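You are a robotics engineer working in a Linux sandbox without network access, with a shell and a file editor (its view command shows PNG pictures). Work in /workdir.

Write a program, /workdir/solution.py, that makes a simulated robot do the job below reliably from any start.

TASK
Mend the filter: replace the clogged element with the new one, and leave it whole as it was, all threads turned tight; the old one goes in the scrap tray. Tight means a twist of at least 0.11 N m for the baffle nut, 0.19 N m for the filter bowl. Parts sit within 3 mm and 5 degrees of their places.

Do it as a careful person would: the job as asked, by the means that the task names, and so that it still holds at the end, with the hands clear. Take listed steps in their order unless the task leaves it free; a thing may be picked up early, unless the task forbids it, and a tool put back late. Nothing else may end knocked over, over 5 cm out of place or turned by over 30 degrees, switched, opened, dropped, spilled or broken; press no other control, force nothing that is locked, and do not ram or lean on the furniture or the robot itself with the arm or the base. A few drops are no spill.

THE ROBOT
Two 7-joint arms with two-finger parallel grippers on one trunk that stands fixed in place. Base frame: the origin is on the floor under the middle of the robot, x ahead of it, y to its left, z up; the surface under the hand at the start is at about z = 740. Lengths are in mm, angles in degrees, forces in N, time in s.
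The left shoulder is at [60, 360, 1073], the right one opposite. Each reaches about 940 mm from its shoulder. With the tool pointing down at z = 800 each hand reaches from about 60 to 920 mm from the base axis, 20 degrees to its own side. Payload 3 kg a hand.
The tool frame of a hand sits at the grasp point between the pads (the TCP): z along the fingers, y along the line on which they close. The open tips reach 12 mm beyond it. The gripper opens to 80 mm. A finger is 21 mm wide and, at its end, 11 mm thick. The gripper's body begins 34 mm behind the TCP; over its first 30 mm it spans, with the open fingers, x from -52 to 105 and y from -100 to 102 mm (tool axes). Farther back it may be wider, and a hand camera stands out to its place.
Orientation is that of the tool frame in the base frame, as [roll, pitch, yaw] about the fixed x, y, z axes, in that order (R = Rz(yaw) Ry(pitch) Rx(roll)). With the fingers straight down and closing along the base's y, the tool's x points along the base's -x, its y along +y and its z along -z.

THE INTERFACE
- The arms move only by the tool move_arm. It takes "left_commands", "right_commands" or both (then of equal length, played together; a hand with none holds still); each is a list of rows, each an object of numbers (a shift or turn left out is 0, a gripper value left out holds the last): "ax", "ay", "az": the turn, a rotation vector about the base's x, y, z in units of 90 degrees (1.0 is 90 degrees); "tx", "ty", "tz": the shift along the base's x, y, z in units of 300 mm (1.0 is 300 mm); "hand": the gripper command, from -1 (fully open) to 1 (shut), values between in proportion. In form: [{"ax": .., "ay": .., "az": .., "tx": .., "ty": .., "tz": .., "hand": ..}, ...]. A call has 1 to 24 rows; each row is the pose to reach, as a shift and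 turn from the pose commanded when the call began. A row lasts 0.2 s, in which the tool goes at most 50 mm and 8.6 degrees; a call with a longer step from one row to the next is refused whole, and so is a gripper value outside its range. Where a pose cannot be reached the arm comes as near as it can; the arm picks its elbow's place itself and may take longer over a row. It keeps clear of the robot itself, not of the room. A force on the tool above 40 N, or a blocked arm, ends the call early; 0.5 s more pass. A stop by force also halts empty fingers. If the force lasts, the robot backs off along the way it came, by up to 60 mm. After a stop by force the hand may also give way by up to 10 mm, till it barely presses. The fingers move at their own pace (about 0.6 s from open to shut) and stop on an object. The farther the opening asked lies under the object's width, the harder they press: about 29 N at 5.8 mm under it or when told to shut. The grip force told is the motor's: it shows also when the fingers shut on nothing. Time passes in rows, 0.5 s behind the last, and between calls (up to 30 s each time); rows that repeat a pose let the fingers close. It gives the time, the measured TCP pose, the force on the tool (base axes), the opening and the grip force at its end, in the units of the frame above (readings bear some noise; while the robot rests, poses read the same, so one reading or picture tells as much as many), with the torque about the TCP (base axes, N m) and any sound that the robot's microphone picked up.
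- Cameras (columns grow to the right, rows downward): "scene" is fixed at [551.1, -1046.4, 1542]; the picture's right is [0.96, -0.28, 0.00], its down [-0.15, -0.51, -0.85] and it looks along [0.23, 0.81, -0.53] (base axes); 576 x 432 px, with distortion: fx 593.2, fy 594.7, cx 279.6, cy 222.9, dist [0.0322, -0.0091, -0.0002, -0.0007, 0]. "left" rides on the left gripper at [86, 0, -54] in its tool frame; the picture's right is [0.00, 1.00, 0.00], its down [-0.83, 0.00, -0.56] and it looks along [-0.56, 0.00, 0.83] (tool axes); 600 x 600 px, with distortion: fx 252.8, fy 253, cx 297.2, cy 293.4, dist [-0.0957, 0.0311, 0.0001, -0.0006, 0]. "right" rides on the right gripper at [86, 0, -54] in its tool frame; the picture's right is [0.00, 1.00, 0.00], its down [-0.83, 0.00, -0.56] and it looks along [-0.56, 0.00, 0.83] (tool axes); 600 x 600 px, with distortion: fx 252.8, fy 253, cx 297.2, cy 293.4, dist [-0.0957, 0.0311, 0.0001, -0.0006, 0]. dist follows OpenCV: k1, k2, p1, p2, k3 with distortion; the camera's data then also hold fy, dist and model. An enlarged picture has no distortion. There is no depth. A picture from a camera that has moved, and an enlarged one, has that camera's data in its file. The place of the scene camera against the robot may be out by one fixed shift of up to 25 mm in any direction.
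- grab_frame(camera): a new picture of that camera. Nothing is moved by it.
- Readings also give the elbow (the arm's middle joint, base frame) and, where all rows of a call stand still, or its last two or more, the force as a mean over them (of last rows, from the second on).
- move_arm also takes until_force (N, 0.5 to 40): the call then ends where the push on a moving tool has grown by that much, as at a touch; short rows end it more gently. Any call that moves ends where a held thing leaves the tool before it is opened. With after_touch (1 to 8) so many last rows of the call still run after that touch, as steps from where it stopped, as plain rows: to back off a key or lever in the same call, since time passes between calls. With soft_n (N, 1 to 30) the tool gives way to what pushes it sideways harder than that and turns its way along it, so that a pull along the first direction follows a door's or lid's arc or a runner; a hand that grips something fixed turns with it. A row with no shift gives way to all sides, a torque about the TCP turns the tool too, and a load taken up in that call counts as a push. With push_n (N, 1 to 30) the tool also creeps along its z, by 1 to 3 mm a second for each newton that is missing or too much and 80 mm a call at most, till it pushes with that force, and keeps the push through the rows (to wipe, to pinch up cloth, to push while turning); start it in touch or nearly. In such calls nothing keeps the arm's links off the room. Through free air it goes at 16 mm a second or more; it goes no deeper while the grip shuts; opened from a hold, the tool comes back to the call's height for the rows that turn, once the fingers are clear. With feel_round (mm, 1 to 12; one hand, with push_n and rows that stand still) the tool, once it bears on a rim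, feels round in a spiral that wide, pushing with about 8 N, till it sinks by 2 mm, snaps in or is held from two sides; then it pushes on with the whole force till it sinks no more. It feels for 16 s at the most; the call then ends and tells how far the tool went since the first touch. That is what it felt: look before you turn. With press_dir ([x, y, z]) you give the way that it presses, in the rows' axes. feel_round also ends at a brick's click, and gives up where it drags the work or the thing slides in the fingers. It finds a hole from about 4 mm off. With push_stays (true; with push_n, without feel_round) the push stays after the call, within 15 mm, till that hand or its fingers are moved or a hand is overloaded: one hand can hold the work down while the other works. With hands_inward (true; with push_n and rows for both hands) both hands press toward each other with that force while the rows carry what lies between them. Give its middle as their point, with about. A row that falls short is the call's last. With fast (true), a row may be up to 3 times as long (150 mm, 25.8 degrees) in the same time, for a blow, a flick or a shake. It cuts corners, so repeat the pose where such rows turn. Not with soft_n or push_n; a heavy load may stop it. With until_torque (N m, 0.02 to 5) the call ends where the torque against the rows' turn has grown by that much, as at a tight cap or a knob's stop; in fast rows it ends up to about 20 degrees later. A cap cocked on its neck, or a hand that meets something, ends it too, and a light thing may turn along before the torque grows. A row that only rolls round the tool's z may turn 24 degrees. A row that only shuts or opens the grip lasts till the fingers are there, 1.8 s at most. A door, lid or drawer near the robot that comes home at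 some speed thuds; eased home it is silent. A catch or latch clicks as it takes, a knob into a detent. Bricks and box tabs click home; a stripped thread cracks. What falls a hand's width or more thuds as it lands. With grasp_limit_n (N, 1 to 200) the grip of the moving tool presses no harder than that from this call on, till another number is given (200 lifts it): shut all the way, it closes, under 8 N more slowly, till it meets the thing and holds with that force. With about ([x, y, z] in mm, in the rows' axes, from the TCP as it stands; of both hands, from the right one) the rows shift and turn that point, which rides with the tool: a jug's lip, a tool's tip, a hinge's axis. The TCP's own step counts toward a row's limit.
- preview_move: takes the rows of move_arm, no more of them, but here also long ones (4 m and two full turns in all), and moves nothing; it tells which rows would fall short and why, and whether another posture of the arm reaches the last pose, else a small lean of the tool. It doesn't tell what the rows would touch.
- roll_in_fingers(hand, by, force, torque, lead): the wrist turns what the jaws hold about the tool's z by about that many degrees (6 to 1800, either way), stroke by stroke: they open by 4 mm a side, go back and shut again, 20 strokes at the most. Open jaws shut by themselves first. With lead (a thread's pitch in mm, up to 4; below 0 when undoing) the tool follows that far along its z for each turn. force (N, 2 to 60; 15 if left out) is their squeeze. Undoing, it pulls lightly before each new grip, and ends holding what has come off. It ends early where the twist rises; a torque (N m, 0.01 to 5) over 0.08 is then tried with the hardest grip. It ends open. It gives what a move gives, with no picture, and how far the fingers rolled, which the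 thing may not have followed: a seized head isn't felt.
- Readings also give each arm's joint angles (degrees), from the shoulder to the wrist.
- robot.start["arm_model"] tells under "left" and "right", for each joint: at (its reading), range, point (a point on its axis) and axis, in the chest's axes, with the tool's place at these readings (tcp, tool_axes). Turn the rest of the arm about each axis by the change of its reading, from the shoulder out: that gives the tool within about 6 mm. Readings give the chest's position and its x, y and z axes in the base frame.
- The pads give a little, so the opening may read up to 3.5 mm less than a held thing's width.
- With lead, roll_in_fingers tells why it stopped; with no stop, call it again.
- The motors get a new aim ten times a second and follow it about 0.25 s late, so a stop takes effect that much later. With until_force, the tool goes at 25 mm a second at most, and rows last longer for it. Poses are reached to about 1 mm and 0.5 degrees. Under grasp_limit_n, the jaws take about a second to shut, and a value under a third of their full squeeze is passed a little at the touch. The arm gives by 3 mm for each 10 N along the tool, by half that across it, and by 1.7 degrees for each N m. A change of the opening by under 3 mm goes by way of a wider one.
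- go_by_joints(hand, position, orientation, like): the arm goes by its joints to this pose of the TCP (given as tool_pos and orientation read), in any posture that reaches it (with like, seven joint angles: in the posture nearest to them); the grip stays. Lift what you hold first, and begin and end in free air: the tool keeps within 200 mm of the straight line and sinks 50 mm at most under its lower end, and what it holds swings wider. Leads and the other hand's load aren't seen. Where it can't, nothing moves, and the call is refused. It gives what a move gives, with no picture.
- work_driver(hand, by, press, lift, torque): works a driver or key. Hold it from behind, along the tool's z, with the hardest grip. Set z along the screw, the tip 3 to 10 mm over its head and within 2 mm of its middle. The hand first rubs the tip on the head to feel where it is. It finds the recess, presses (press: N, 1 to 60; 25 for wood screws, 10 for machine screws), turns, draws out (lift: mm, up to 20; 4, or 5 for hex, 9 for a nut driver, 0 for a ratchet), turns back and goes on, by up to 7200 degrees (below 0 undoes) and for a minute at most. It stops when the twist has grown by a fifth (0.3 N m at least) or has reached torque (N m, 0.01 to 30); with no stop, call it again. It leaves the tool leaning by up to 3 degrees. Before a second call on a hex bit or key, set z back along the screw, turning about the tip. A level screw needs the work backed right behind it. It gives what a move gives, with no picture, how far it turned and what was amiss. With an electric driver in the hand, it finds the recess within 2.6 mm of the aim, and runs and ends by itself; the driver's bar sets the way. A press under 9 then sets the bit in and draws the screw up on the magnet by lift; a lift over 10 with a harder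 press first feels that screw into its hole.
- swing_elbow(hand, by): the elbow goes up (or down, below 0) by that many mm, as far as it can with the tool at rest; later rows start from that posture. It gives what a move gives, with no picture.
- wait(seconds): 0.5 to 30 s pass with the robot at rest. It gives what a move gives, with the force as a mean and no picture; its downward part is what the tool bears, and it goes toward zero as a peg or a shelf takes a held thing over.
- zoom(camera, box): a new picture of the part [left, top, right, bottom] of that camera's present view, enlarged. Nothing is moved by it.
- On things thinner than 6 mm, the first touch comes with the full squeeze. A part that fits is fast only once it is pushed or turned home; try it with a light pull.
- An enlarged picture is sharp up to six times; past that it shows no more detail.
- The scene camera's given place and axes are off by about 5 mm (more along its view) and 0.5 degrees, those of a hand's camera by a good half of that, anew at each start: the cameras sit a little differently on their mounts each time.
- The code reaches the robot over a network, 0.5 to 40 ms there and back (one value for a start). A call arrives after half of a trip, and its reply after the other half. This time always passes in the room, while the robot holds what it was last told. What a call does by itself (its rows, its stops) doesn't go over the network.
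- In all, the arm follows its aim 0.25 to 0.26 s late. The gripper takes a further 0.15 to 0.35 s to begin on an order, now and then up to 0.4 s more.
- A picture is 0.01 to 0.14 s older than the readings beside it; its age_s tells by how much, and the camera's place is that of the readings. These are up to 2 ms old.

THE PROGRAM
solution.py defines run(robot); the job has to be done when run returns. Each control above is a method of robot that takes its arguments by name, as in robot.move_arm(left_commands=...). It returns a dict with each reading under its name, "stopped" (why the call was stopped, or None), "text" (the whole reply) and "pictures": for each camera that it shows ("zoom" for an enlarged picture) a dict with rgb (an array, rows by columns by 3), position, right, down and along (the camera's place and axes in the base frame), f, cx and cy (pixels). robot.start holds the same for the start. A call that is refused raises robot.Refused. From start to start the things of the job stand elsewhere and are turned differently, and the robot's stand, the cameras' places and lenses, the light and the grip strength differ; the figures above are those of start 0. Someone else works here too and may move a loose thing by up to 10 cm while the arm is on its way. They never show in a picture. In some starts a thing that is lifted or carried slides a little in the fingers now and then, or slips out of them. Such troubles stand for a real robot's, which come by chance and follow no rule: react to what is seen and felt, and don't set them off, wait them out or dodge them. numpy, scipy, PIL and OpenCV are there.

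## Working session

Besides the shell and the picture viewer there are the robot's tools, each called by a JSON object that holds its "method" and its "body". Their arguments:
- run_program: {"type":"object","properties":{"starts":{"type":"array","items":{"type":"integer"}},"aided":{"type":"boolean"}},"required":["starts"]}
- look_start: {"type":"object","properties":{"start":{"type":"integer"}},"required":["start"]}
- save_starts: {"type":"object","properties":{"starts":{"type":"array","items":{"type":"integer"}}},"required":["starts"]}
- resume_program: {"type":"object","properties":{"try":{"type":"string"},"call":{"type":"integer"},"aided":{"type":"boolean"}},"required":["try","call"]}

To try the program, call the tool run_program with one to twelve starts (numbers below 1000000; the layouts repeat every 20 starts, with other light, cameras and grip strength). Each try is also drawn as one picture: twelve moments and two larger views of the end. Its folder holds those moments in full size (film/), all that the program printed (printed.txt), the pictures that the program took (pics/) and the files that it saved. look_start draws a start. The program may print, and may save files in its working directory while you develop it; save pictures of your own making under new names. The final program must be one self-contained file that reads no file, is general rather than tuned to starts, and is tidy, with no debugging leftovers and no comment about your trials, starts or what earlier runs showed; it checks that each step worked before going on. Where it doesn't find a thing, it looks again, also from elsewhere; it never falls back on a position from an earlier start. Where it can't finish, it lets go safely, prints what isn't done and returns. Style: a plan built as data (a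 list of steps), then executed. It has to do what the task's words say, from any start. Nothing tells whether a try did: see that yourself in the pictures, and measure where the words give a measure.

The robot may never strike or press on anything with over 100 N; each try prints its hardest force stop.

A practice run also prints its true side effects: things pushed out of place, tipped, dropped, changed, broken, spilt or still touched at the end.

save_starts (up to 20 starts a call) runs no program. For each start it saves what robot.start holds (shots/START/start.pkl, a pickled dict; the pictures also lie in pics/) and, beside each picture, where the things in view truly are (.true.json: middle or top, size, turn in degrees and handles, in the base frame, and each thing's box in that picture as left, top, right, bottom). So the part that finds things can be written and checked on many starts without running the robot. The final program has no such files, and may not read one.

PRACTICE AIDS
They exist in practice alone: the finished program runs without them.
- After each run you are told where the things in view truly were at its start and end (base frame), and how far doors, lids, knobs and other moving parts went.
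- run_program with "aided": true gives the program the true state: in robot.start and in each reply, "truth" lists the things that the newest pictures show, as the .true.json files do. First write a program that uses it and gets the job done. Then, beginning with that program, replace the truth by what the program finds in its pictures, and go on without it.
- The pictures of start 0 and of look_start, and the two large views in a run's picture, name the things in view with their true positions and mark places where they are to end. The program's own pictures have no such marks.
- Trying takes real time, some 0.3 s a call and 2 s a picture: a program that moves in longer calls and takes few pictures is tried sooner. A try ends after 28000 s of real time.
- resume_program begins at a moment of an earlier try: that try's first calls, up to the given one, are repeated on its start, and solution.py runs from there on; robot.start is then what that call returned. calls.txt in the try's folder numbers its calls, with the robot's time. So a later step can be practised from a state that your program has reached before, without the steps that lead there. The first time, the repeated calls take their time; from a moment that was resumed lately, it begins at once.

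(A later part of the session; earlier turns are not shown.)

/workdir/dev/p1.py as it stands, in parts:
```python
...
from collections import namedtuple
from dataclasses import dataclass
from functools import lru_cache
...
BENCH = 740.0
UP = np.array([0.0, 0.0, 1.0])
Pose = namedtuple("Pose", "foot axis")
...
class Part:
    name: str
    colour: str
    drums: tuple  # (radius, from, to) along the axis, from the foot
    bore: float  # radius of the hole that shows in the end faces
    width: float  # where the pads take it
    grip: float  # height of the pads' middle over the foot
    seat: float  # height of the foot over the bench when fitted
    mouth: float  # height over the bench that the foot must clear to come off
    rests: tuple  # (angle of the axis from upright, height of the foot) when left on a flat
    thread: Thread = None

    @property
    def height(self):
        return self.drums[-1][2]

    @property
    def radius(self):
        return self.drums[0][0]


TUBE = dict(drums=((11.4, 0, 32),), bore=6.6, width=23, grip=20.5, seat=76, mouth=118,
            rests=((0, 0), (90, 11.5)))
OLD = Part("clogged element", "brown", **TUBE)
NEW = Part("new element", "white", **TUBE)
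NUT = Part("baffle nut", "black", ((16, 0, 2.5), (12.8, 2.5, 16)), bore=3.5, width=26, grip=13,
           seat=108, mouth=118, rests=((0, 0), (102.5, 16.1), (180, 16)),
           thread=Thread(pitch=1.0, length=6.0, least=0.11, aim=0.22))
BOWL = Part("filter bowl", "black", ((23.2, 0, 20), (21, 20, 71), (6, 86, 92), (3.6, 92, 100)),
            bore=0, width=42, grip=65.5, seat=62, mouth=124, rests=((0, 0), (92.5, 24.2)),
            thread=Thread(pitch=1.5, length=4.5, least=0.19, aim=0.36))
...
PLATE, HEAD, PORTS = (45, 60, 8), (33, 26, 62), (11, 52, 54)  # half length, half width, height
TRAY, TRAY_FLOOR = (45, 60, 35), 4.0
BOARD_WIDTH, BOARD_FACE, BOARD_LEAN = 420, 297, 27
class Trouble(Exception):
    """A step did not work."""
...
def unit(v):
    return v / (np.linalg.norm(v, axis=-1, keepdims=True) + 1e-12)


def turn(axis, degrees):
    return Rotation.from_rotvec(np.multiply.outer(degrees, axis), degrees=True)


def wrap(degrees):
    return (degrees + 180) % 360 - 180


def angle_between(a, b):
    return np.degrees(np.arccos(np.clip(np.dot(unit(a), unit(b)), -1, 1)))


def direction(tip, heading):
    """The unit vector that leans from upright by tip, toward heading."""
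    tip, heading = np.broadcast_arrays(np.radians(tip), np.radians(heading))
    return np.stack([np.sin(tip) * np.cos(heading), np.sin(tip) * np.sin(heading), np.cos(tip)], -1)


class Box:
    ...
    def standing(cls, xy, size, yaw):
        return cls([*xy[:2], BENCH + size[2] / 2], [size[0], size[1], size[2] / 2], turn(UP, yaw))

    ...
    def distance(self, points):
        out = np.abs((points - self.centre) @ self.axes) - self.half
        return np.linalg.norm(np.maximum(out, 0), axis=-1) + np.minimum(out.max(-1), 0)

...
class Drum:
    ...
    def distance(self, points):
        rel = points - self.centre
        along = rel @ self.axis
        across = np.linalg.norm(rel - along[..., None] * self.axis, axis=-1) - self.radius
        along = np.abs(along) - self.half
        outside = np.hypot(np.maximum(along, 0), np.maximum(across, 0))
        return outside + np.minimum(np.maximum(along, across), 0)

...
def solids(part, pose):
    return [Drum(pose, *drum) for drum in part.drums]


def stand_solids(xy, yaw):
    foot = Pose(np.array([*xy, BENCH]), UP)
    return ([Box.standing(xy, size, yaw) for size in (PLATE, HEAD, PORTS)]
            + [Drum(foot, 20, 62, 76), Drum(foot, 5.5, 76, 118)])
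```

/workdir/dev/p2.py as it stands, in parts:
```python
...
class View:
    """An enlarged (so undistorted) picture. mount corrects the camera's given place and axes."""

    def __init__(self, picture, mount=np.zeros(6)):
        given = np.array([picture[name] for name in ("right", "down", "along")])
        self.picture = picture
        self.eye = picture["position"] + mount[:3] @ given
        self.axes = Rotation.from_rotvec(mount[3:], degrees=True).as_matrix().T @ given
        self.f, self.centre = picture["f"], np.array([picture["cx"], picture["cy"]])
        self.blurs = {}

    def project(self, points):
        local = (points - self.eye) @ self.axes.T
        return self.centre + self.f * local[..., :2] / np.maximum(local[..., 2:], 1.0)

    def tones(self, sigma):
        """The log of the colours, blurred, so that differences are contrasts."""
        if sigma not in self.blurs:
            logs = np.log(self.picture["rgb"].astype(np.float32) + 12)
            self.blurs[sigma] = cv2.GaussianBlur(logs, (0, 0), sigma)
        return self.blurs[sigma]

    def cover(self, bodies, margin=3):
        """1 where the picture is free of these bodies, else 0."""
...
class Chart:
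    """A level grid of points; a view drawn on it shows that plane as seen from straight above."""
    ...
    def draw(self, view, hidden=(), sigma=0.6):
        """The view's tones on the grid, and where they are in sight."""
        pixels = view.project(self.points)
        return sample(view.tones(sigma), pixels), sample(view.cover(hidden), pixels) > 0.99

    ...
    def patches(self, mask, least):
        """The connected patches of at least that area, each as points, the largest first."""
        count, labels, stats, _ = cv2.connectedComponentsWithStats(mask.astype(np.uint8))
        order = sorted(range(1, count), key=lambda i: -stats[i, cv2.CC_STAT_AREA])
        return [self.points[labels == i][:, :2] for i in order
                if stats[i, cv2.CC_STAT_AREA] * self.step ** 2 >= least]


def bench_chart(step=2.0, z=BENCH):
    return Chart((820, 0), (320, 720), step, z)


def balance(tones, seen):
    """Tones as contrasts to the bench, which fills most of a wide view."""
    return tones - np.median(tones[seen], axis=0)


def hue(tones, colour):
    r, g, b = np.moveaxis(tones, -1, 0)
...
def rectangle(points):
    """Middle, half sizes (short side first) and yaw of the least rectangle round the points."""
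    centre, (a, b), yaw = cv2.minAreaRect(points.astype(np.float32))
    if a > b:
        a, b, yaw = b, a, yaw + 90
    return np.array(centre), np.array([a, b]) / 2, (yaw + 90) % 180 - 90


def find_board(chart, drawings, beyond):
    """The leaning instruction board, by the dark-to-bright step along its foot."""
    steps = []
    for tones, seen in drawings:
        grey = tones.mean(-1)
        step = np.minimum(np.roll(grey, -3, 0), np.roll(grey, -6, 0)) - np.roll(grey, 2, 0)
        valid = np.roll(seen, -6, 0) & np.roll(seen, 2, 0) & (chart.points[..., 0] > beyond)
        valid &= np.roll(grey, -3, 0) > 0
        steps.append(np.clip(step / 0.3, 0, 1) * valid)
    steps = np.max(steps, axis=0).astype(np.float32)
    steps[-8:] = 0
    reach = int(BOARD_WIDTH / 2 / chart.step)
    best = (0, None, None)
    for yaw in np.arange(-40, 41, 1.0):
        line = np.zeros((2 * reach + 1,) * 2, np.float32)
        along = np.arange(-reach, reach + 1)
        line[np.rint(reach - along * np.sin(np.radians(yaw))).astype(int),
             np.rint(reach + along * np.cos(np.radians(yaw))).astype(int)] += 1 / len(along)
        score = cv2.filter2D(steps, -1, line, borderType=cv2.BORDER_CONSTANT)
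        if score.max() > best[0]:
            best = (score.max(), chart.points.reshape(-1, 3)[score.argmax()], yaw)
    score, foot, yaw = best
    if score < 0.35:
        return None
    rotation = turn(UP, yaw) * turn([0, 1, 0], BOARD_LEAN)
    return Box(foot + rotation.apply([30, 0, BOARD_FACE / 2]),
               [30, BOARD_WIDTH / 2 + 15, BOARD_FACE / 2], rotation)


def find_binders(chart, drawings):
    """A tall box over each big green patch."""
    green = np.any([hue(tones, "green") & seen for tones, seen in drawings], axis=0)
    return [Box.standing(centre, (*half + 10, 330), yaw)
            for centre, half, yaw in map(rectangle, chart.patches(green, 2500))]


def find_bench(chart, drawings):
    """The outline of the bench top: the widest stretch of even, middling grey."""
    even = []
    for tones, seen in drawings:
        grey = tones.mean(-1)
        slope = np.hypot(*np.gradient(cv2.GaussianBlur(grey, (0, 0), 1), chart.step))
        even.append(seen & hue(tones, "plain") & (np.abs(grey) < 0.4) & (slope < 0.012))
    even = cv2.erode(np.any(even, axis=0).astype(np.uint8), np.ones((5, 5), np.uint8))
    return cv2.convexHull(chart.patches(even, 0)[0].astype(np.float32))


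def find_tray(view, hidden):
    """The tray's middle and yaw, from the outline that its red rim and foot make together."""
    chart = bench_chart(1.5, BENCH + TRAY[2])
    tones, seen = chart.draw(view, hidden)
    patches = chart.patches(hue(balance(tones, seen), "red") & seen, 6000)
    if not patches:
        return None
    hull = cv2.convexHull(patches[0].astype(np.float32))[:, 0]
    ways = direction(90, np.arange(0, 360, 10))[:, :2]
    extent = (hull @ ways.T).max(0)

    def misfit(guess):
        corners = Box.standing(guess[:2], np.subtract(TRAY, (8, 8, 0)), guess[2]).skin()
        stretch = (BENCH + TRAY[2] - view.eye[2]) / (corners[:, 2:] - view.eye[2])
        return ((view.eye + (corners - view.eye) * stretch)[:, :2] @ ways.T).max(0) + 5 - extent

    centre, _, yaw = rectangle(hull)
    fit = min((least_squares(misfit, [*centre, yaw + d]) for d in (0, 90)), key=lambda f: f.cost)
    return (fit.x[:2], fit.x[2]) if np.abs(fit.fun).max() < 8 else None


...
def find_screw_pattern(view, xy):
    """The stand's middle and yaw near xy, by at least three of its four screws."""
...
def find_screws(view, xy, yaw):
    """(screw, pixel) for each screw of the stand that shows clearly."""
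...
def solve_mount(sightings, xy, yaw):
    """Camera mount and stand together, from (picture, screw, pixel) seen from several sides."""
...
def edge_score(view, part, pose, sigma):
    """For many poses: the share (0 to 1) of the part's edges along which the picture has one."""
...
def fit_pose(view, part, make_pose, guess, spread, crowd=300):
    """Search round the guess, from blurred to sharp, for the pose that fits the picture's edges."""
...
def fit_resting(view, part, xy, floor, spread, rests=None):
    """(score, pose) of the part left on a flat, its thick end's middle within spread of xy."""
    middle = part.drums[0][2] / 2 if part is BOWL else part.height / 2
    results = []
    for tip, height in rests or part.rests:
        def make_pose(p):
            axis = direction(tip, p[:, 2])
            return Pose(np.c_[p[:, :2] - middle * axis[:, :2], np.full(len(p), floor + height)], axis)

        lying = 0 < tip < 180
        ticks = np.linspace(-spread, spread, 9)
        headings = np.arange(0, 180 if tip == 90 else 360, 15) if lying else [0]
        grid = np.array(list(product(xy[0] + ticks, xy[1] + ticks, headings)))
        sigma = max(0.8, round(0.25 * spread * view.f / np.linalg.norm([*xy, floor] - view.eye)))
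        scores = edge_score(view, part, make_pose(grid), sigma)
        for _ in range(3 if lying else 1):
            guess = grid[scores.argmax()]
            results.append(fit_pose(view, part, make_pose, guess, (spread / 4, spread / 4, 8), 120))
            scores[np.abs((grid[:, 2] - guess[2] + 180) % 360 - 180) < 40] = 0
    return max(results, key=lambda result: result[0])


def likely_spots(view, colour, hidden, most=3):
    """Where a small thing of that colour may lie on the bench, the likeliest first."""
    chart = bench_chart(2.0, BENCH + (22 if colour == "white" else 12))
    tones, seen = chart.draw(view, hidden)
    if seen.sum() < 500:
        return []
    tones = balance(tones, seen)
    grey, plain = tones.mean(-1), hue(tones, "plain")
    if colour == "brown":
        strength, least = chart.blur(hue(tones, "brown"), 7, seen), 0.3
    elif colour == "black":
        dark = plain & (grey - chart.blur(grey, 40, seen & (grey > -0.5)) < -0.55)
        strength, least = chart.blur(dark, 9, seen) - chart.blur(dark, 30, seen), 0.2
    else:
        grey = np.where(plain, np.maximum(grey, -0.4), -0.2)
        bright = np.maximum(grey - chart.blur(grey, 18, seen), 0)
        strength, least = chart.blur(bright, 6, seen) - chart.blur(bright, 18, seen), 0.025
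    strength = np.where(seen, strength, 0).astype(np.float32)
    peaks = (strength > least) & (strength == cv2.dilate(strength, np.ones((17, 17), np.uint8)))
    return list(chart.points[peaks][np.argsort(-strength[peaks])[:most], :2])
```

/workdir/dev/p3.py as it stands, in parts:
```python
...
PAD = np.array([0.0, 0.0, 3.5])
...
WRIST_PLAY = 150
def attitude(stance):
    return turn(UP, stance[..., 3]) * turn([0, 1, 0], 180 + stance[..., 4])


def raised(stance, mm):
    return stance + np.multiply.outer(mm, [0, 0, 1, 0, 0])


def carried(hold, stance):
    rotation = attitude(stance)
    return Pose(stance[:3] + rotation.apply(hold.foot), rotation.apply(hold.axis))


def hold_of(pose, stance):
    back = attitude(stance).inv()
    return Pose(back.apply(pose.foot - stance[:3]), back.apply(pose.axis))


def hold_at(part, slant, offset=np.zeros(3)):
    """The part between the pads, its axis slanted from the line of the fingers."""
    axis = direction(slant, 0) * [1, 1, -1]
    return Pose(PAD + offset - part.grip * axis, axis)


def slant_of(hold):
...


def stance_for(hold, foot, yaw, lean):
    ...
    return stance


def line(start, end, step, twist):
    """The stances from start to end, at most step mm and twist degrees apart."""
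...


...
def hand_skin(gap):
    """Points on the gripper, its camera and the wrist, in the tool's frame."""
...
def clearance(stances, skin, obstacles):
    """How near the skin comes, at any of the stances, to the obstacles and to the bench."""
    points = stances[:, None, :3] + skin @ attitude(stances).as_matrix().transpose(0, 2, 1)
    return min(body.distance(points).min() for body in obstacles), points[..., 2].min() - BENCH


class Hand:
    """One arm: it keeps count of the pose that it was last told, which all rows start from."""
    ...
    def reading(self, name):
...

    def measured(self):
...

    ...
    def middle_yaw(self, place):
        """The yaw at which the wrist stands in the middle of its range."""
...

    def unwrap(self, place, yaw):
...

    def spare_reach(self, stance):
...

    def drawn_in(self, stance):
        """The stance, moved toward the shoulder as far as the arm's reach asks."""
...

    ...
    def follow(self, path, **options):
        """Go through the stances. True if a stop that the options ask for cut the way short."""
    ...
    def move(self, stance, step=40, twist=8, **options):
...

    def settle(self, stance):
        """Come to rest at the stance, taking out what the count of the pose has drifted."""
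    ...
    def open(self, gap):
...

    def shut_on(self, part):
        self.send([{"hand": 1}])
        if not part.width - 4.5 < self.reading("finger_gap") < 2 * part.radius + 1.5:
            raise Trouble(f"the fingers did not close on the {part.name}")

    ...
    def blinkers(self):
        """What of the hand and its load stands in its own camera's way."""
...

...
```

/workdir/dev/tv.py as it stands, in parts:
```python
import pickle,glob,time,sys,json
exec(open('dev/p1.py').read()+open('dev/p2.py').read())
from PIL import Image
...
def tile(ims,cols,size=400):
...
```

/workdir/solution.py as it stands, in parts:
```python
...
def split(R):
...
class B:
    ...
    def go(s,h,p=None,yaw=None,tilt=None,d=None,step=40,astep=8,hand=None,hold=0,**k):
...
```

```bash
cd /workdir && python3 - <<'E'
s=open('dev/p2.py').read()
s=s.replace('''    """An enlarged (so undistorted) picture. mount corrects the camera's given place and axes."""

    def __init__(self, picture, mount=np.zeros(6)):
        given = np.array([picture[name] for name in ("right", "down", "along")])
        self.picture = picture
''','''    """An enlarged, and so undistorted, picture.

    mount corrects the camera's given place and axes; grey is how that camera shows the bench.
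    """

    def __init__(self, picture, mount=np.zeros(6), grey=np.zeros(3)):
        given = np.array([picture[name] for name in ("right", "down", "along")])
        self.picture, self.grey = picture, np.float32(grey)
''')
s=s.replace('''        """The log of the colours, blurred, so that differences are contrasts."""''','''        """The colours, blurred, as logs of their ratio to the bench's."""''')
s=s.replace('''np.float32) + 12)
''','''np.float32) + 12) - self.grey
''')
s=s.replace('''def balance(tones, seen):
    """Tones as contrasts to the bench, which fills most of a wide view."""
    return tones - np.median(tones[seen], axis=0)


''','')
s=s.replace('hue(balance(tones, seen), "red")','hue(tones, "red")')
s=s.replace('''    if seen.sum() < 500:
        return []
    tones = balance(tones, seen)
''','')
s=s.replace('''    """The outline of the bench top: the widest stretch of even, middling grey."""''','''    """Two opposite corners of the bench top, which is the widest stretch of even grey."""''')
s=s.replace('''    return cv2.convexHull(chart.patches(even, 0)[0].astype(np.float32))
''','''    return [(top.min(0), top.max(0)) for top in chart.patches(even, 1e5)[:1]]
''')
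s=s.replace('''def likely_spots(view, colour, hidden, most=3):''','''def shows_colour(view, part, pose):
    tones = view.tones(1.0)[view.cover(solids(part, pose)[:1 if part is BOWL else 2], 0) == 0]
    dark = tones.mean(-1) < -0.5
    if part.colour == "brown":
        return hue(tones, "brown").sum() > 0.4 * len(tones)
    return (hue(tones, "plain") & (dark == (part.colour == "black"))).sum() > 0.25 * len(tones)


def likely_spots(view, colour, hidden):''')
s=s.replace("np.argsort(-strength[peaks])[:most], :2]","np.argsort(-strength[peaks]), :2]")
s=s.replace('''    middle = part.drums[0][2] / 2 if part is BOWL else part.height / 2
''','')
s=s.replace("p[:, :2] - middle * axis","p[:, :2] - part.middle * axis")
open('dev/p2.py','w').write(s)
s=open('dev/p1.py').read()
s=s.replace('''        return self.drums[0][0]
''','''        return self.drums[0][0]

    @property
    def middle(self):
        """Height of the middle of what is not see-through."""
        return self.drums[0][2] / 2 if self.height > 50 else self.height / 2
''')
open('dev/p1.py','w').write(s)
E
cat > dev/p4.py <<'E'

# ----------------------------------------------------------------------------- choosing grips

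# Where a part is to be let go. tips holds (angle of its axis from upright, cost of that).
Goal = namedtuple("Goal", "kind xy floor tips cost")
Grip = namedtuple("Grip", "hand stance hold goal")
UPRIGHT = ((0, 0),)
ANY_WAY_UP = ((0, 0), (90, 3), (-90, 3))
TO_STAND_UP = ((0, 0), (8, 3), (-8, 3), (16, 8), (-16, 8))


def cheapest(options, penalty):
    """Of (cost, option), the least once its penalty is added; penalties are worked out as needed."""
    best = (np.inf, None)
    for cost, option in sorted(options, key=lambda pair: pair[0]):
        if cost >= best[0]:
            break
        best = min(best, (cost + penalty(option), option), key=lambda pair: pair[0])
    return best


def strain(hand, stance):
    """How awkward the stance is for the arm."""
    off_middle = abs(stance[3] - hand.middle_yaw(stance))
    spare = hand.spare_reach(raised(stance, np.array([0, 120]))).min()
    if off_middle > WRIST_PLAY or spare < 0:
        return np.inf
    return (stance[4] / 12) ** 2 + (off_middle / 100) ** 2 + max(0, 15 - spare) / 5


def crowding(stance, part, obstacles):
    """How tight the way straight down to the stance is."""
    near, low = clearance(raised(stance, np.array([0, 20, 50, 100])), hand_skin(part.opening), obstacles)
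    return max(0, 22 - near) ** 2 / 20 if near > 4 and low > 2 else np.inf


def lowest(part, axis):
    """Height of the part's lowest point over its foot."""
    return min(min(low * axis[2], high * axis[2]) - radius * np.hypot(*axis[:2])
               for radius, low, high in part.drums)


def grip_stance(part, pose, yaw, lean):
    """The pads on the part, but the finger tips clear of what it lies on."""
    stance = np.array([*pose.foot + part.grip * pose.axis, yaw, lean])
    stance[:3] -= attitude(stance).apply(PAD)
    tips = stance[2] + attitude(stance).apply([[-10, 0, 12], [10, 0, 12]])[:, 2].min()
    return raised(stance, max(0, pose.foot[2] + lowest(part, pose.axis) + 3 - tips))


def grip_options(hand, part, pose):
    """(stance, hold) for each way in which the pads lie flat on the part."""
    poses, yaws = [pose], np.arange(0, 360, 10)
    if abs(pose.axis[2]) < 0.95:
        yaws = np.degrees(np.arctan2(pose.axis[1], pose.axis[0])) + np.array([0, 180])
        if part in (OLD, NEW):
            poses.append(Pose(pose.foot + part.height * pose.axis, -pose.axis))
    for pose, yaw, lean in product(poses, yaws, np.arange(-40, 41, 8)):
        stance = grip_stance(part, pose, hand.unwrap(pose.foot, yaw), lean)
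        yield stance, hold_of(pose, stance)


def landing(hand, part, hold, goal, obstacles):
    """(cost, stance) for the best way to let the part go at the goal."""
    options = []
    for (tip, cost), yaw in product(goal.tips, np.arange(0, 360, 10)):
        axis, lean = direction(tip, yaw), wrap(tip + slant_of(hold))
        if abs(lean) < 80:
            foot = np.array([*goal.xy - part.grip * axis[:2], goal.floor - lowest(part, axis)])
            stance = stance_for(hold, foot, hand.unwrap(foot, yaw), lean)
            options.append((goal.cost + cost + strain(hand, stance), stance))
    return cheapest(options, lambda stance: crowding(stance, part, obstacles))


# ----------------------------------------------------------------------------- the bench

class Scene:
    """What is known of the bench. A part that is held or lost has no entry in poses."""

    def __init__(self):
        self.corners = self.stand = self.tray = None
        self.furniture, self.poses, self.last_seen = [], {}, {}

    def margin(self, xy):
        """How far in from the bench's edges."""
        return np.minimum(xy - self.corners[0], self.corners[1] - xy).min(-1)

    def on_filter(self, xy):
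        return np.linalg.norm(xy[:2] - self.stand[0]) < 8

    def in_tray(self, xy):
        return Box.standing(self.tray[0], TRAY, self.tray[1]).distance(np.r_[xy[:2], BENCH + 17]) < -8

    def floor_at(self, xy):
        if self.tray and self.in_tray(xy):
            return BENCH + TRAY_FLOOR
        plate = stand_solids(*self.stand)[0]
        return BENCH + (PLATE[2] if plate.distance(np.r_[xy[:2], BENCH + 1]) < 0 else 0)

    def fixtures(self):
        """The stand, the filter's head and what is screwed on it, and the furniture."""
        return self.furniture + (stand_solids(*self.stand) if self.stand else [])

    def obstacles(self, but=None, at=None):
        """All that a hand may hit, but for one part and, at the filter, what stands on its axis."""
        bodies = self.fixtures() + (tray_solids(*self.tray) if self.tray else [])
        bodies += [drum for part, pose in self.poses.items() if part is not but
                   for drum in solids(part, pose)]
        if at is not None and self.on_filter(at):
            return [body for body in bodies if isinstance(body, Box) or not self.on_filter(body.centre)]
        return bodies

    def free_spot(self, part, hands):
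        """Bare bench near the filter, away from the edges and in easy reach of these hands."""
        points = bench_chart(15, BENCH + 15).points.reshape(-1, 3)
        room = np.min([body.distance(points) for body in self.obstacles(part)], axis=0)
        room = np.minimum(room, self.margin(points[:, :2]) - 10)
        stances = np.c_[points, np.zeros((len(points), 2))]
        spare = np.min([hand.spare_reach(stances) for hand in hands], axis=0)
        cost = (np.linalg.norm(points[:, :2] - self.stand[0], axis=1)
                + 6 * np.maximum(110 - room, 0) + 10 * np.maximum(25 - spare, 0))
        if room[cost.argmin()] < part.radius + 25:
            raise Trouble(f"there is no room to put the {part.name} down")
        return points[cost.argmin(), :2]


# ----------------------------------------------------------------------------- the job

LOOKOUTS = ((-110, 0, 0), (0, -140, 70), (0, 140, -70), (20, 0, 180), (-130, -280, 0), (-130, 280, 0))
CARRY_CLEAR = 110
STROKE = 270


class Job:
    def __init__(self, robot):
        self.robot, self.scene = robot, Scene()
        self.hands = [Hand(robot, "left", 1), Hand(robot, "right", -1)]
        self.worker, self.seated_at = None, {}

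    # ---- moving about

    def parking(self, hand):
        return np.array([520.0, 400 * hand.side, BENCH + 280, 0, 0])

    def travel(self, hand, stance):
        """Bring the hand over the stance, high enough to clear even what may have been moved."""
        for other in self.hands:
            if other is not hand and np.linalg.norm(other.point - self.parking(other)[:3]) > 20:
                self.go_over(other, self.parking(other))
        self.go_over(hand, stance)

    def go_over(self, hand, stance):
        obstacles, skin = self.scene.obstacles(), hand.skin()
        inward = np.r_[unit(hand.shoulder[:2] - (stance[:2] + hand.stance[:2]) / 2), 0, 0, 0]

        def way(step):
            rows = line(start, end, step - bow / 10, 8)
            return rows + np.outer(bow * np.sin(np.linspace(0, np.pi, len(rows) + 1)[1:]), inward)

        for height, bow in product(np.arange(BENCH + CARRY_CLEAR, BENCH + 380, 8), (0, 40, 80)):
            start, end = (raised(s, max(0, height - s[2])) for s in (hand.stance, stance))
            checked = np.vstack([start, way(24)])
            if hand.spare_reach(checked).min() > -5:
                near, low = clearance(checked, skin, obstacles)
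                if near > 12 and low > CARRY_CLEAR:
                    break
        else:
            raise Trouble(f"there is no clear way for the {hand.name} hand")
        if start[2] > hand.stance[2] + 1:
            hand.move(start, 15)
        hand.follow(np.vstack([way(30 if hand.part else 40), end]))

    # ---- looking

    def lookouts(self, near):
        """The hands as they stand, then brought to one place after another from which to look."""
        def by_nearness(xy):
            return sorted(self.hands, key=lambda hand: np.linalg.norm(hand.shoulder[:2] - xy))

        yield from sorted(self.hands, key=lambda hand: np.linalg.norm(hand.point[:2] - near))
        for dx, dy, yaw in LOOKOUTS:
            xy = near + (dx, dy)
            hand = by_nearness(xy)[0]
            with suppress(Trouble):
                self.travel(hand, hand.drawn_in(np.array([*xy, BENCH + 250, hand.unwrap(xy, yaw), 0])))
            yield hand

    def search(self, name, near, find):
        for hand in self.lookouts(near):
            found = find(hand)
            if found is not None:
                return found
        raise Trouble(f"the {name} was not found")

    def spot_stand(self, hand):
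        chart = bench_chart()
        tones, seen = chart.draw(hand.view(), hand.blinkers() + self.scene.furniture)
        for patch in chart.patches(hue(tones, "blue") & seen, 2000):
            xy = rectangle(patch)[0]
            if self.scene.margin(xy) > 30:
                found = find_screw_pattern(hand.view(np.r_[xy, BENCH], 110), xy)
                if found is not None:
                    return found
        return None

    def look_for_tray(self):
        near = (self.scene.tray or self.scene.stand)[0]
        self.scene.tray = self.search("scrap tray", near, lambda hand: find_tray(
            hand.view(), hand.blinkers() + self.scene.furniture))

    def examine(self, hand, part, xy, spread):
        """(score, pose) of the part near xy; the score is 0 if the colour there is not its own."""
        floor = self.scene.floor_at(xy)
        view = hand.view(np.r_[xy, floor + part.middle], part.height + spread + 8)
        score, pose = fit_resting(view, part, xy, floor, spread)
        return score * shows_colour(view, part, pose), pose

    def spot_part(self, hand, part):
        scene = self.scene
        hidden = hand.blinkers() + scene.furniture + stand_solids(*scene.stand)[1:]
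        hidden += [drum for other, pose in scene.poses.items() for drum in solids(other, pose)]
        spots = [xy for xy in likely_spots(hand.view(), part.colour, hidden) if scene.margin(xy) > 10]
        fits = [self.examine(hand, part, xy, 12) for xy in spots[:3]]
        score, pose = max(fits, key=lambda fit: fit[0], default=(0, None))
        return pose if score > part.sure else None

    def locate(self, part):
        if part not in self.scene.poses:
            near = self.scene.last_seen.get(part, self.scene.stand[0])
            self.scene.poses[part] = self.search(part.name, near, lambda hand: self.spot_part(hand, part))
        return self.scene.poses[part]

    def look_again(self, hand, part, spread):
        """Take a loose part's pose afresh, and search for it if it is gone. True if it has not moved."""
        before = self.scene.poses.pop(part)
        self.scene.last_seen[part] = xy = (before.foot + part.middle * before.axis)[:2]
        score, pose = self.examine(hand, part, xy, spread)
        if score < part.sure:
            self.locate(part)
            return False
        self.scene.poses[part] = pose
        return abs(pose.axis @ before.axis) > 0.95

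    def height_on_filter(self, hand, part, low, high):
        """(score, height over the bench) of the part's foot on the filter's axis."""
        view = hand.view(np.r_[hand.filter_axis, BENCH + (low + high) / 2 + part.middle], 45 + (high - low) / 2)
        aside = np.cross(UP, unit((view.eye - np.r_[hand.filter_axis, 0]) * [1, 1, 0]))
        tries = np.array(list(product(np.arange(low, high, 0.15), np.arange(-1.2, 1.3, 0.2))))
        feet = np.r_[hand.filter_axis, BENCH] + tries @ [UP, aside]
        scores = edge_score(view, part, Pose(feet, np.tile(UP, (len(feet), 1))), 2.0)
        best = scores.argmax()
        return scores[best] * shows_colour(view, part, Pose(feet[best], UP)), tries[best, 0]

    def check_hold(self, hand):
        """See how the part sits in the fingers now, for it may have slid."""
        part, (point, rotation) = hand.part, hand.measured()
        pose = carried(hand.hold, hand.stance)
        view = hand.view(pose.foot + pose.axis * part.height * 0.4, 0.4 * part.height + 25)

        def make_pose(p):
            hold = hold_at(part, p[:, 3], p[:, :3])
            return Pose(point + rotation.apply(hold.foot), rotation.apply(hold.axis))

        offset = hand.hold.foot + part.grip * hand.hold.axis - PAD
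        score, pose = fit_pose(view, part, make_pose, [*offset, slant_of(hand.hold)], (2, 0.4, 4, 5))
        back = rotation.inv()
        seen = Pose(back.apply(pose.foot - point) * [1, 0, 1], back.apply(pose.axis))
        if score > part.sure and (np.linalg.norm(seen.foot - hand.hold.foot) > 2.5
                                  or angle_between(seen.axis, hand.hold.axis) > 4):
            hand.hold = seen
        return score, seen

    def measure_stand(self, hand):
        """Find the filter's axis, and how this hand's camera sits, from three views of the screws."""
        (xy, yaw), sightings = self.scene.stand, []
        for twist in (-100, 0, 100):
            stance = hand.drawn_in(np.array([*xy, BENCH + 195, hand.middle_yaw(xy) + twist, 0]))
            self.travel(hand, stance)
            view = hand.view(np.r_[xy, BENCH + 20], 95)
            pattern = find_screw_pattern(view, xy)
            sightings += [(view.picture, *screw) for screw in find_screws(view, pattern[0] if pattern else xy, yaw)]
        if len(sightings) < 6:
            raise Trouble("too few of the stand's screws could be seen")
        mount, xy, yaw, error = solve_mount(sightings, xy, yaw)
        if error > 1.0:
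            raise Trouble("the views of the stand do not agree")
        hand.mount, hand.filter_axis = mount, xy
        if hand is self.worker:
            self.scene.stand = (xy.copy(), yaw)

    # ---- carrying

    def choose_grip(self, part, pose, goals):
        around_part, options = self.scene.obstacles(part, pose.foot), []
        for hand, goal in product(self.hands, goals):
            around_goal, landings = self.scene.obstacles(part, goal.xy), {}
            for stance, hold in grip_options(hand, part, pose):
                cost, slant = strain(hand, stance) + (0 if hand is self.worker else 8), round(slant_of(hold))
                if cost < np.inf:
                    if slant not in landings:
                        landings[slant] = landing(hand, part, hold, goal, around_goal)[0]
                    options.append((cost + landings[slant], Grip(hand, stance, hold, goal)))
        grip = cheapest(options, lambda grip: crowding(grip.stance, part, around_part))[1]
        if grip is None:
            raise Trouble(f"the {part.name} lies where no hand can take it")
        return grip

    def take(self, part, goals):
        """Pick the part up so that it can be let go at one of the goals; returns hand and goal."""
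        for _ in range(5):
            pose = self.locate(part)
            hand, stance, hold, goal = self.choose_grip(part, pose, goals())
            if hand.filter_axis is None:
                self.measure_stand(hand)
            self.travel(hand, stance)
            hand.open(part.opening)
            loose = not self.scene.on_filter(pose.foot)
            if loose and not self.look_again(hand, part, 12):
                continue
            over = 30 + max(part.height - part.grip, part.radius)
            hand.move(raised(self.aim(hand, part, stance, hold)[0], over), 15)
            if loose and not self.look_again(hand, part, 5):
                continue
            stance, hold = self.aim(hand, part, stance, hold)
            hand.settle(raised(stance, over - 15))
            if hand.move(stance, 5, until_force=6):
                self.lose(part)
                raise Trouble(f"the fingers met something on their way to the {part.name}")
            self.lose(part)
            hand.shut_on(part)
            hand.part, hand.hold = part, hold
            return hand, goal
        raise Trouble(f"the {part.name} is not where it was seen")

    def aim(self, hand, part, stance, hold):
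        """The chosen grip, brought to where the part is now known to be."""
        pose, yaw = self.scene.poses[part], stance[3]
        if self.scene.on_filter(pose.foot):
            pose = Pose(np.r_[hand.filter_axis, pose.foot[2]], UP)
        if pose.axis @ carried(hold, stance).axis < 0:
            pose = Pose(pose.foot + part.height * pose.axis, -pose.axis)
        if abs(pose.axis[2]) < 0.95:
            yaw += wrap(2 * (np.degrees(np.arctan2(pose.axis[1], pose.axis[0])) - yaw)) / 2
        stance = grip_stance(part, pose, yaw, stance[4])
        return stance, hold_of(pose, stance)

    def lose(self, part):
        self.scene.last_seen[part] = self.scene.poses.pop(part).foot[:2]

    def land(self, hand, goal):
        stance = landing(hand, hand.part, hand.hold, goal, self.scene.obstacles(hand.part, goal.xy))[1]
        if stance is None:
            raise Trouble(f"the {hand.part.name} cannot be put down as it is held")
        return stance

    def put_down(self, hand, goal):
        """Set the held part on the bench or in the tray, once the place is seen to be still there."""
        part = hand.part
        for _ in range(4):
            self.travel(hand, self.land(hand, goal))
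            before, goal = goal, self.check_goal(hand, goal)
            if np.linalg.norm(goal.xy - before.xy) < 15:
                break
        self.check_hold(hand)
        stance = self.land(hand, goal)
        self.travel(hand, stance)
        hand.move(raised(stance, 45), 15)
        hand.move(raised(stance, 10), 5, until_force=4) or hand.move(raised(stance, -12), 2, until_force=4)
        self.scene.poses[part] = carried(hand.hold, hand.stance)
        hand.open(part.opening)
        hand.move(raised(hand.stance, 30 + part.height - part.grip), 10)
        self.look_again(hand, part, 12)

    def check_goal(self, hand, goal):
        if goal.kind == "tray":
            self.look_for_tray()
            return self.tray_goal()
        if not is_bare(hand.view(), goal.xy, hand.blinkers()):
            self.scene.furniture.append(Box.standing(goal.xy, (30, 30, 40), 0))
            return self.bench_goal(hand.part, [hand], goal.cost)
        return goal

    def put_on_filter(self, hand, goal):
        """Lower the held part over the stem until it rests, feeling for the way if it catches."""
        part, yaw = hand.part, self.land(hand, goal)[3]

        def resting():
            return stance_for(hand.hold, [*hand.filter_axis, goal.floor], yaw, slant_of(hand.hold))

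        def is_down():
            point, rotation = hand.measured()
            return (point + rotation.apply(hand.hold.foot))[2] < goal.floor + 2

        for _ in range(3):
            self.travel(hand, resting())
            self.check_hold(hand)
            hand.settle(raised(resting(), BENCH + part.mouth + 6 - goal.floor))
            hand.move(raised(resting(), -5), 2, until_force=5)
            if not is_down():
                hand.follow(np.array([hand.stance] * 3), push_n=8, feel_round=3, press_dir=[0, 0, -1])
            if is_down():
                break
        else:
            raise Trouble(f"the {part.name} does not go onto the filter")
        self.scene.poses[part] = Pose(np.r_[self.scene.stand[0], goal.floor], UP)
        hand.open(part.opening)
        hand.move(raised(hand.stance, 25 + part.height - part.grip), 10)
        score, height = self.height_on_filter(hand, part, part.seat - 4, part.mouth + 4)
        if score < part.sure:
            self.lose(part)
            raise Trouble(f"the {part.name} is not on the filter")
        self.scene.poses[part] = Pose(np.r_[self.scene.stand[0], BENCH + height], UP)
        if abs(BENCH + height - goal.floor) > 3:
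            raise Trouble(f"the {part.name} has not gone all the way down")
        self.scene.poses[part] = Pose(np.r_[self.scene.stand[0], goal.floor], UP)

    def bench_goal(self, part, hands, cost=0):
        return Goal("bench", self.scene.free_spot(part, hands), BENCH, TO_STAND_UP, cost)

    def tray_goal(self):
        return Goal("tray", self.scene.tray[0], BENCH + TRAY_FLOOR, ANY_WAY_UP, 0)

    def filter_goal(self, part):
        rise = part.thread.length if part.thread else 0
        return Goal("filter", self.scene.stand[0], BENCH + part.seat + rise, UPRIGHT, 0)

    def bring(self, part, make_goal):
        """Take the part to its goal, by way of the bench if it must be stood up or change hands."""
        def goals():
            return [make_goal(), self.bench_goal(part, [self.worker], 20), self.bench_goal(part, self.hands, 22)]

        for _ in range(4):
            holders = [hand for hand in self.hands if hand.part is part]
            if holders:
                hand = holders[0]
                goal = min(goals(), key=lambda goal: landing(
                    hand, part, hand.hold, goal, self.scene.obstacles(part, goal.xy))[0])
            else:
                hand, goal = self.take(part, goals)
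            (self.put_on_filter if goal.kind == "filter" else self.put_down)(hand, goal)
            if goal.cost == 0:
                return
        raise Trouble(f"the {part.name} could not be brought to its place")

    # ---- screwing

    def on_axis(self, part, rise, yaw):
        """The worker's stance on a part that stands so far over its seat."""
        hand = self.worker
        height = BENCH + part.seat + rise + part.grip + PAD[2]
        return np.array([*hand.filter_axis, height, hand.middle_yaw(hand.filter_axis) + yaw, 0])

    def hover(self, part, yaw):
        """Wait open-handed over the part on the filter; returns (score, height) of it as seen there."""
        stance = raised(self.on_axis(part, 0, yaw), 22 + part.height - part.grip)
        if np.linalg.norm(self.worker.point[:2] - stance[:2]) > 10:
            self.travel(self.worker, stance)
        self.worker.open(part.opening)
        self.worker.move(np.r_[self.worker.stance[:2], stance[2], self.worker.stance[3:]], 12)
        self.worker.settle(stance)
        return self.height_on_filter(self.worker, part, part.seat - 4, part.seat + 12)

    def regrip(self, part, rise, yaw):
        hand = self.worker
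        hand.open(part.width + 11)
        hand.move(self.on_axis(part, rise, yaw), 8, 22)
        hand.shut_on(part)
        self.centre_on_grip()

    def centre_on_grip(self):
        """The fingers draw the hand to the true axis along their closing line: note where that is."""
        hand = self.worker
        point, rotation = hand.measured()
        closing = rotation.apply([0, 1, 0])[:2]
        hand.filter_axis = hand.filter_axis + 0.7 * closing * ((point[:2] - hand.filter_axis) @ closing)

    def screw(self, part, degrees, pace, **options):
        """Turn the gripped part, following its thread; above 0 undoes. Returns the turn made."""
        hand, start = self.worker, self.worker.stance
        end = np.array([*hand.filter_axis, start[2] + part.thread.pitch * degrees / 360, start[3] + degrees, 0])
        hand.move(end, 8, pace, **options)
        turned = hand.stance[3] - start[3]
        pose = self.scene.poses[part]
        self.scene.poses[part] = Pose(pose.foot + UP * part.thread.pitch * turned / 360, UP)
        return turned

    def rise(self, part):
        return np.clip(self.scene.poses[part].foot[2] - BENCH - part.seat, 0, part.thread.length + 0.5)

    def comes_up(self):
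        """Whether the gripped part yields to a light pull."""
        hand, start = self.worker, self.worker.stance
        if hand.move(raised(start, 4), 1, until_force=5):
            hand.move(start, 2)
            return False
        return True

    # ---- the steps

    def survey(self):
        chart, views = bench_chart(), []
        for hand in self.hands:
            hand.move(np.array([660.0, 200 * hand.side, BENCH + 280, 0, 0]))
        for hand in self.hands:
            view = hand.view()
            tones, seen = chart.draw(view, hand.blinkers())
            hand.grey = hand.grey + np.median(tones[seen], axis=0)
            views.append((View(view.picture, hand.mount, hand.grey), hand.blinkers()))

        def drawings(hidden):
            return [chart.draw(view, own + hidden) for view, own in views]

        scene = self.scene
        scene.furniture = find_board(chart, drawings([]))
        beside_board = drawings(scene.furniture)
        scene.furniture += find_binders(chart, beside_board)
        scene.corners = find_bench(chart, beside_board)
        scene.stand = self.search("filter", np.array([760.0, 0]), self.spot_stand)
        for part in (BOWL, NUT, OLD):
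            scene.poses[part] = Pose(np.r_[scene.stand[0], BENCH + part.seat], UP)
        self.worker = min(self.hands[::-1], key=lambda hand: round(
            np.linalg.norm(hand.shoulder[:2] - scene.stand[0]) / 30))
        self.look_for_tray()
        self.locate(NEW)

    def measure_filter(self):
        self.measure_stand(self.worker)

    def unscrew(self, part):
        hand, thread = self.worker, part.thread
        score, height = self.hover(part, -STROKE / 2)
        if score < part.sure:
            raise Trouble(f"the {part.name} is not seen on the filter")
        self.seated_at.setdefault(part, height)
        for _ in range(int((thread.length / thread.pitch + 3) * 360 / STROKE)):
            self.regrip(part, self.rise(part), -STROKE / 2)
            self.screw(part, STROKE, 20)
            self.centre_on_grip()
            if self.rise(part) > thread.length - 0.1 and self.comes_up():
                self.lose(part)
                hand.part, hand.hold = part, hold_at(part, 0)
                return
        raise Trouble(f"the {part.name} does not come off")

    def set_aside(self, part):
        self.bring(part, lambda: self.bench_goal(part, [self.worker]))

    def scrap(self, part):
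        self.look_for_tray()
        self.bring(part, self.tray_goal)
        if not self.scene.in_tray(self.locate(part).foot):
            raise Trouble(f"the {part.name} is not in the tray")

    def fit(self, part):
        self.bring(part, lambda: self.filter_goal(part))

    def tighten(self, part):
        hand, thread = self.worker, part.thread
        self.hover(part, STROKE / 2)
        to_go, room, twist = self.rise(part) / thread.pitch * 360, 0, 0
        while twist < thread.aim:
            if to_go < -720:
                raise Trouble(f"the {part.name} turns on and on")
            if room < 25:
                self.regrip(part, self.rise(part), STROKE / 2)
                room, twist = STROKE, 0
            if twist > 0.4 * thread.least:
                turned = self.screw(part, -4, 4)
            elif to_go > 110:
                turned = self.screw(part, -min(room, to_go - 80), 20, until_torque=thread.aim)
            else:
                turned = self.screw(part, -min(room, 120), 5, until_torque=0.5 * thread.aim)
            to_go, room = to_go + turned, room + min(turned, -2)
            twist = hand.twist(1)
            if twist > 0.4 * thread.least:
                twist = hand.twist(5)
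        score, height = self.hover(part, STROKE / 2 - 180)
        if score < part.sure or height > self.seated_at[part] + 1.5:
            raise Trouble(f"the {part.name} is tight but not down on its seat")
        self.scene.poses[part] = Pose(np.r_[self.scene.stand[0], BENCH + part.seat], UP)

    def withdraw(self):
        for hand in self.hands:
            self.go_over(hand, self.parking(hand))

    # ---- trouble

    def loosen_empty_hands(self):
        for hand in self.hands:
            if hand.part is None and hand.reading("finger_gap") < 60:
                hand.open(max(hand.reading("finger_gap") + 12, 40))

    def carry_out(self, step):
        for _ in range(6):
            try:
                step.action(self, *step.parts)
                return True
            except (Trouble, self.robot.Refused) as trouble:
                print(f"{step.title}: {trouble}")
                self.loosen_empty_hands()
        return False

    def give_up(self):
        for hand in self.hands:
            with suppress(Trouble, self.robot.Refused):
                if hand.part:
                    self.put_down(hand, self.bench_goal(hand.part, [hand]))
        with suppress(Trouble, self.robot.Refused):
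            self.withdraw()


Step = namedtuple("Step", "title action parts", defaults=[()])

PLAN = [
    Step("look over the bench", Job.survey),
    Step("measure where the filter stands", Job.measure_filter),
    Step("unscrew the filter bowl", Job.unscrew, [BOWL]),
    Step("set the filter bowl aside", Job.set_aside, [BOWL]),
    Step("unscrew the baffle nut", Job.unscrew, [NUT]),
    Step("set the baffle nut aside", Job.set_aside, [NUT]),
    Step("put the clogged element in the scrap tray", Job.scrap, [OLD]),
    Step("put the new element on the stem", Job.fit, [NEW]),
    Step("put the baffle nut on", Job.fit, [NUT]),
    Step("screw the baffle nut tight", Job.tighten, [NUT]),
    Step("put the filter bowl on", Job.fit, [BOWL]),
    Step("screw the filter bowl tight", Job.tighten, [BOWL]),
    Step("draw the hands clear", Job.withdraw),
]


def run(robot):
    job = Job(robot)
    for number, step in enumerate(PLAN):
        if not job.carry_out(step):
            job.give_up()
            print("Not done: " + "; ".join(left.title for left in PLAN[number:]) + ".")
            return
    print("The filter is mended.")
E
python3 - <<'E'
s=open('/workdir/dev/p1.py').read()
s=s.replace("from dataclasses","from contextlib import suppress\nfrom dataclasses")
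s=s.replace('''    thread: Thread = None
''','''    sure: float  # the edge score from which a picture counts as showing it
    thread: Thread = None
''')
s=s.replace("rests=((0, 0), (90, 11.5)))","rests=((0, 0), (90, 11.5)), sure=0.38)")
s=s.replace("(180, 16)),","(180, 16)), sure=0.38,").replace("(92.5, 24.2)),","(92.5, 24.2)), sure=0.3,")
s=s.replace('''    @property
    def middle''','''    @property
    def opening(self):
        return round(self.width + 20)

    @property
    def middle''')
s+='''

def tray_solids(xy, yaw):
    (a, b, height), spin = TRAY, turn(UP, yaw)
    walls = [((side * (a - 3), 0, 0), (3, b, height)) for side in (-1, 1)]
    walls += [((0, side * (b - 3), 0), (a, 3, height)) for side in (-1, 1)]
    return [Box.standing(xy + spin.apply(offset)[:2], size, yaw) for offset, size in walls]
'''
open('/workdir/dev/p1.py','w').write(s)
s=open('/workdir/dev/p2.py').read()
s=s.replace("def find_board(chart, drawings, beyond):","def find_board(chart, drawings):").replace("(chart.points[..., 0] > beyond)","(chart.points[..., 0] > chart.points[..., 0].mean())")
s=s.replace('''        return None
    rotation = turn(UP, yaw) * turn([0, 1, 0], BOARD_LEAN)
    return Box(foot + rotation.apply([30, 0, BOARD_FACE / 2]),
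               [30, BOARD_WIDTH / 2 + 15, BOARD_FACE / 2], rotation)''','''        return []
    rotation = turn(UP, yaw) * turn([0, 1, 0], BOARD_LEAN)
    return [Box(foot + rotation.apply([30, 0, BOARD_FACE / 2]),
                [30, BOARD_WIDTH / 2 + 15, BOARD_FACE / 2], rotation)]''')
s=s.replace('''    return [(top.min(0), top.max(0)) for top in chart.patches(even, 1e5)[:1]]
''','''    for top in chart.patches(even, 1e5):
        return top.min(0), top.max(0)
    raise Trouble("the bench is not in sight")
''')
s+='''

def is_bare(view, xy, hidden):
    """Whether nothing with a sharp edge shows on the bench round xy."""
    chart = Chart(xy, (40, 40), 1.0, BENCH)
    tones, seen = chart.draw(view, hidden, 1.0)
    slope = np.linalg.norm(np.gradient(tones, axis=(0, 1)), axis=(0, 3))
    return ((slope > 0.08) & seen).sum() < 40
'''
open('/workdir/dev/p2.py','w').write(s)
s=open('/workdir/dev/p3.py').read()
s=s.replace("return min(body.distance(points).min() for body in obstacles), points[..., 2].min() - BENCH","""nearest = min((body.distance(points).min() for body in obstacles), default=np.inf)
    return nearest, points[..., 2].min() - BENCH""")
open('/workdir/dev/p3.py','w').write(s)
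E
cat > dev/log.py <<'E'


# ---- development logging (not part of the final program)
import pickle, traceback, time as _time
np.set_printoptions(suppress=True, precision=1, linewidth=200)
_LOG = open('log.txt', 'w')
_S = dict(t=0, truth={}, n=0, pic=None, job=None)
def L(*a): print('%6.1f' % _S['t'], *a, file=_LOG, flush=True)
class Spy:
    def __init__(s, r): s._r = r; s.start = r.start; s.Refused = r.Refused
    def __getattr__(s, name):
        def f(**k):
            _S['n'] += 1
            try: r = getattr(s._r, name)(**k)
            except s.Refused as e: L('REFUSED', name, e); raise
            _S['t'] = r.get('time_s', _S['t'])
            for t in r.get('truth') or []: _S['truth'][t['name']] = t
            if name == 'zoom': _S['pic'] = _S['n']
            if name == 'move_arm':
                h = 'left' if 'left_commands' in k else 'right'; rows = k[h + '_commands']
                ex = ' | '.join(l for l in r['text'].split('\n') if not l.startswith(('left', 'right', 'chest', 'time_s')))
                L('  .', _S['n'], h[0], len(rows), 'H%.2f' % rows[0]['hand'] if 'hand' in rows[0] else '', {a: b for a, b in k.items() if 'comm' not in a} or '', r[h + '_tool_pos'], r[h + '_orientation'], 'F', r[h + '_wrist_force'], 'T', r[h + '_wrist_torque'][2], 'gap', r[h + '_finger_gap'], ex[:260] if ex.count('|') or r['stopped'] or 'sound' in ex else '')
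            return r
        return f
def _true(part):
    t = _S['truth'].get(part.name)
    return t and (np.array(t['centre']), t['tilt'])
def _err(part, pose):
    t = _true(part); c = pose.foot + pose.axis * part.height / 2
    return 'at %s tip %.0f' % (c, angle_between(pose.axis, UP)) + (' err %s truetilt %s' % (c - t[0], t[1]) if t else '')
def _wrap(cls, name, after):
    f = getattr(cls, name)
    def g(*a, **k):
        t0 = _time.process_time(); r = f(*a, **k); L(name, after(r, *a, **k), 'cpu %.1f' % (_time.process_time() - t0)); return r
    setattr(cls, name, g)
_wrap(Job, 'examine', lambda r, j, h, p, xy, s: '%s pic %s %.2f %s' % (p.name, _S['pic'], r[0], _err(p, r[1])))
_wrap(Job, 'height_on_filter', lambda r, j, h, p, *a: '%s pic %s %.2f rise %.2f %s' % (p.name, _S['pic'], r[0], r[1] - p.seat, _true(p)))
def _hold(r, j, h):
    p, R = h.measured(); part = h.part
    f = lambda hold: _err(part, Pose(p + R.apply(hold.foot), R.apply(hold.axis)))
    return '%s pic %s %.2f seen foot %s slant %.1f %s || used %s yaw %.0f' % (part.name, _S['pic'], r[0], r[1].foot, slant_of(r[1]), f(r[1]), f(h.hold), h.stance[3])
_wrap(Job, 'check_hold', _hold)
_wrap(Job, 'measure_stand', lambda r, j, h: '%s %s %s' % (h.name, h.mount, h.filter_axis))
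_wrap(Job, 'choose_grip', lambda r, *a: '%s %s slant %.0f -> %s %s' % (r.hand.name, r.stance, slant_of(r.hold), r.goal.kind, r.goal.xy))
_wrap(Job, 'check_goal', lambda r, *a: '%s %s' % (r.kind, r.xy))
_wrap(Job, 'unscrew', lambda r, j, p: j.worker.filter_axis)
_wrap(Hand, 'twist', lambda r, h, n: '%d %.3f' % (n, r))
PLAN = [s._replace(action=getattr(Job, s.action.__name__)) for s in PLAN]
_co = Job.carry_out
def _carry(j, step):
    L('STEP', step.title); _S['job'] = j
    return _co(j, step)
Job.carry_out = _carry
_print = print
def print(*a, **k):
    if 'file' not in k: L('SAY', *a)
    _print(*a, **k)
_run = run
def run(robot):
    try: _run(Spy(robot))
    except Exception: L(traceback.format_exc()); _print(traceback.format_exc()[-700:])
    L('END')
E
cat > dev/build.sh <<'E'
#!/bin/sh
# build.sh final | dev [extra]
cd /workdir
cat dev/p1.py dev/p2.py dev/p3.py dev/p4.py > solution.py
[ "$1" = dev ] && cat dev/log.py $2 >> solution.py
python3 -m py_compile solution.py && rm -rf __pycache__ && wc -l solution.py
E
chmod +x dev/build.sh; dev/build.sh dev; python3 -m pyflakes solution.py 2>&1 | head
```

```text
1413 solution.py
python3.13: No module named pyflakes
```

{"method": "run_program", "body": {"starts": [0], "aided": true}}

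```text
start 0: the program ran to its end; ended at 884 s after 582 calls; force stops 0; side effects: none; picture: runs/011_start0/film.png
truly, at the start (base frame, mm): new element middle [836.0, -291.0, 756.0], turned 19.0 degrees; baffle nut middle [765.0, -100.0, 856.0], turned -90.0 degrees; filter bowl middle [765.0, -100.0, 852.0], turned -90.0 degrees; clogged element middle [765.0, -100.0, 832.0], turned -90.0 degrees; scrap tray top [805.0, 120.0, 744.0], turned -90.0 degrees
truly, at the end (base frame, mm): new element middle [836.0, -291.0, 756.0], turned 19.0 degrees; baffle nut middle [670.0, 45.0, 748.0], turned 55.0 degrees; filter bowl middle [715.0, -271.0, 790.0], turned 126.0 degrees; clogged element middle [779.0, -390.0, 752.0], turned -51.0 degrees; scrap tray top [805.0, 120.0, 744.0], turned -90.0 degrees
put the clogged element in the scrap tray: the clogged element could not be brought to its place
put the clogged element in the scrap tray: the clogged element could not be brought to its place
put the clogged element in the scrap tray: the clogged element could not be brought to its place
put the clogged element in the scrap tray: the clogged element slipped out of the fingers
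put the clogged element in the scrap tray: the clogged element could not be brought to its place
put the clogged element in the scrap tray: the clogged element slipped out of the fingers
Not done: put the clogged element in the scrap tray; put the new element on the stem; put the baffle nut on; screw the baffle nut tight; put the filter bowl on; screw the filter bowl tight; draw the hands clear.
```

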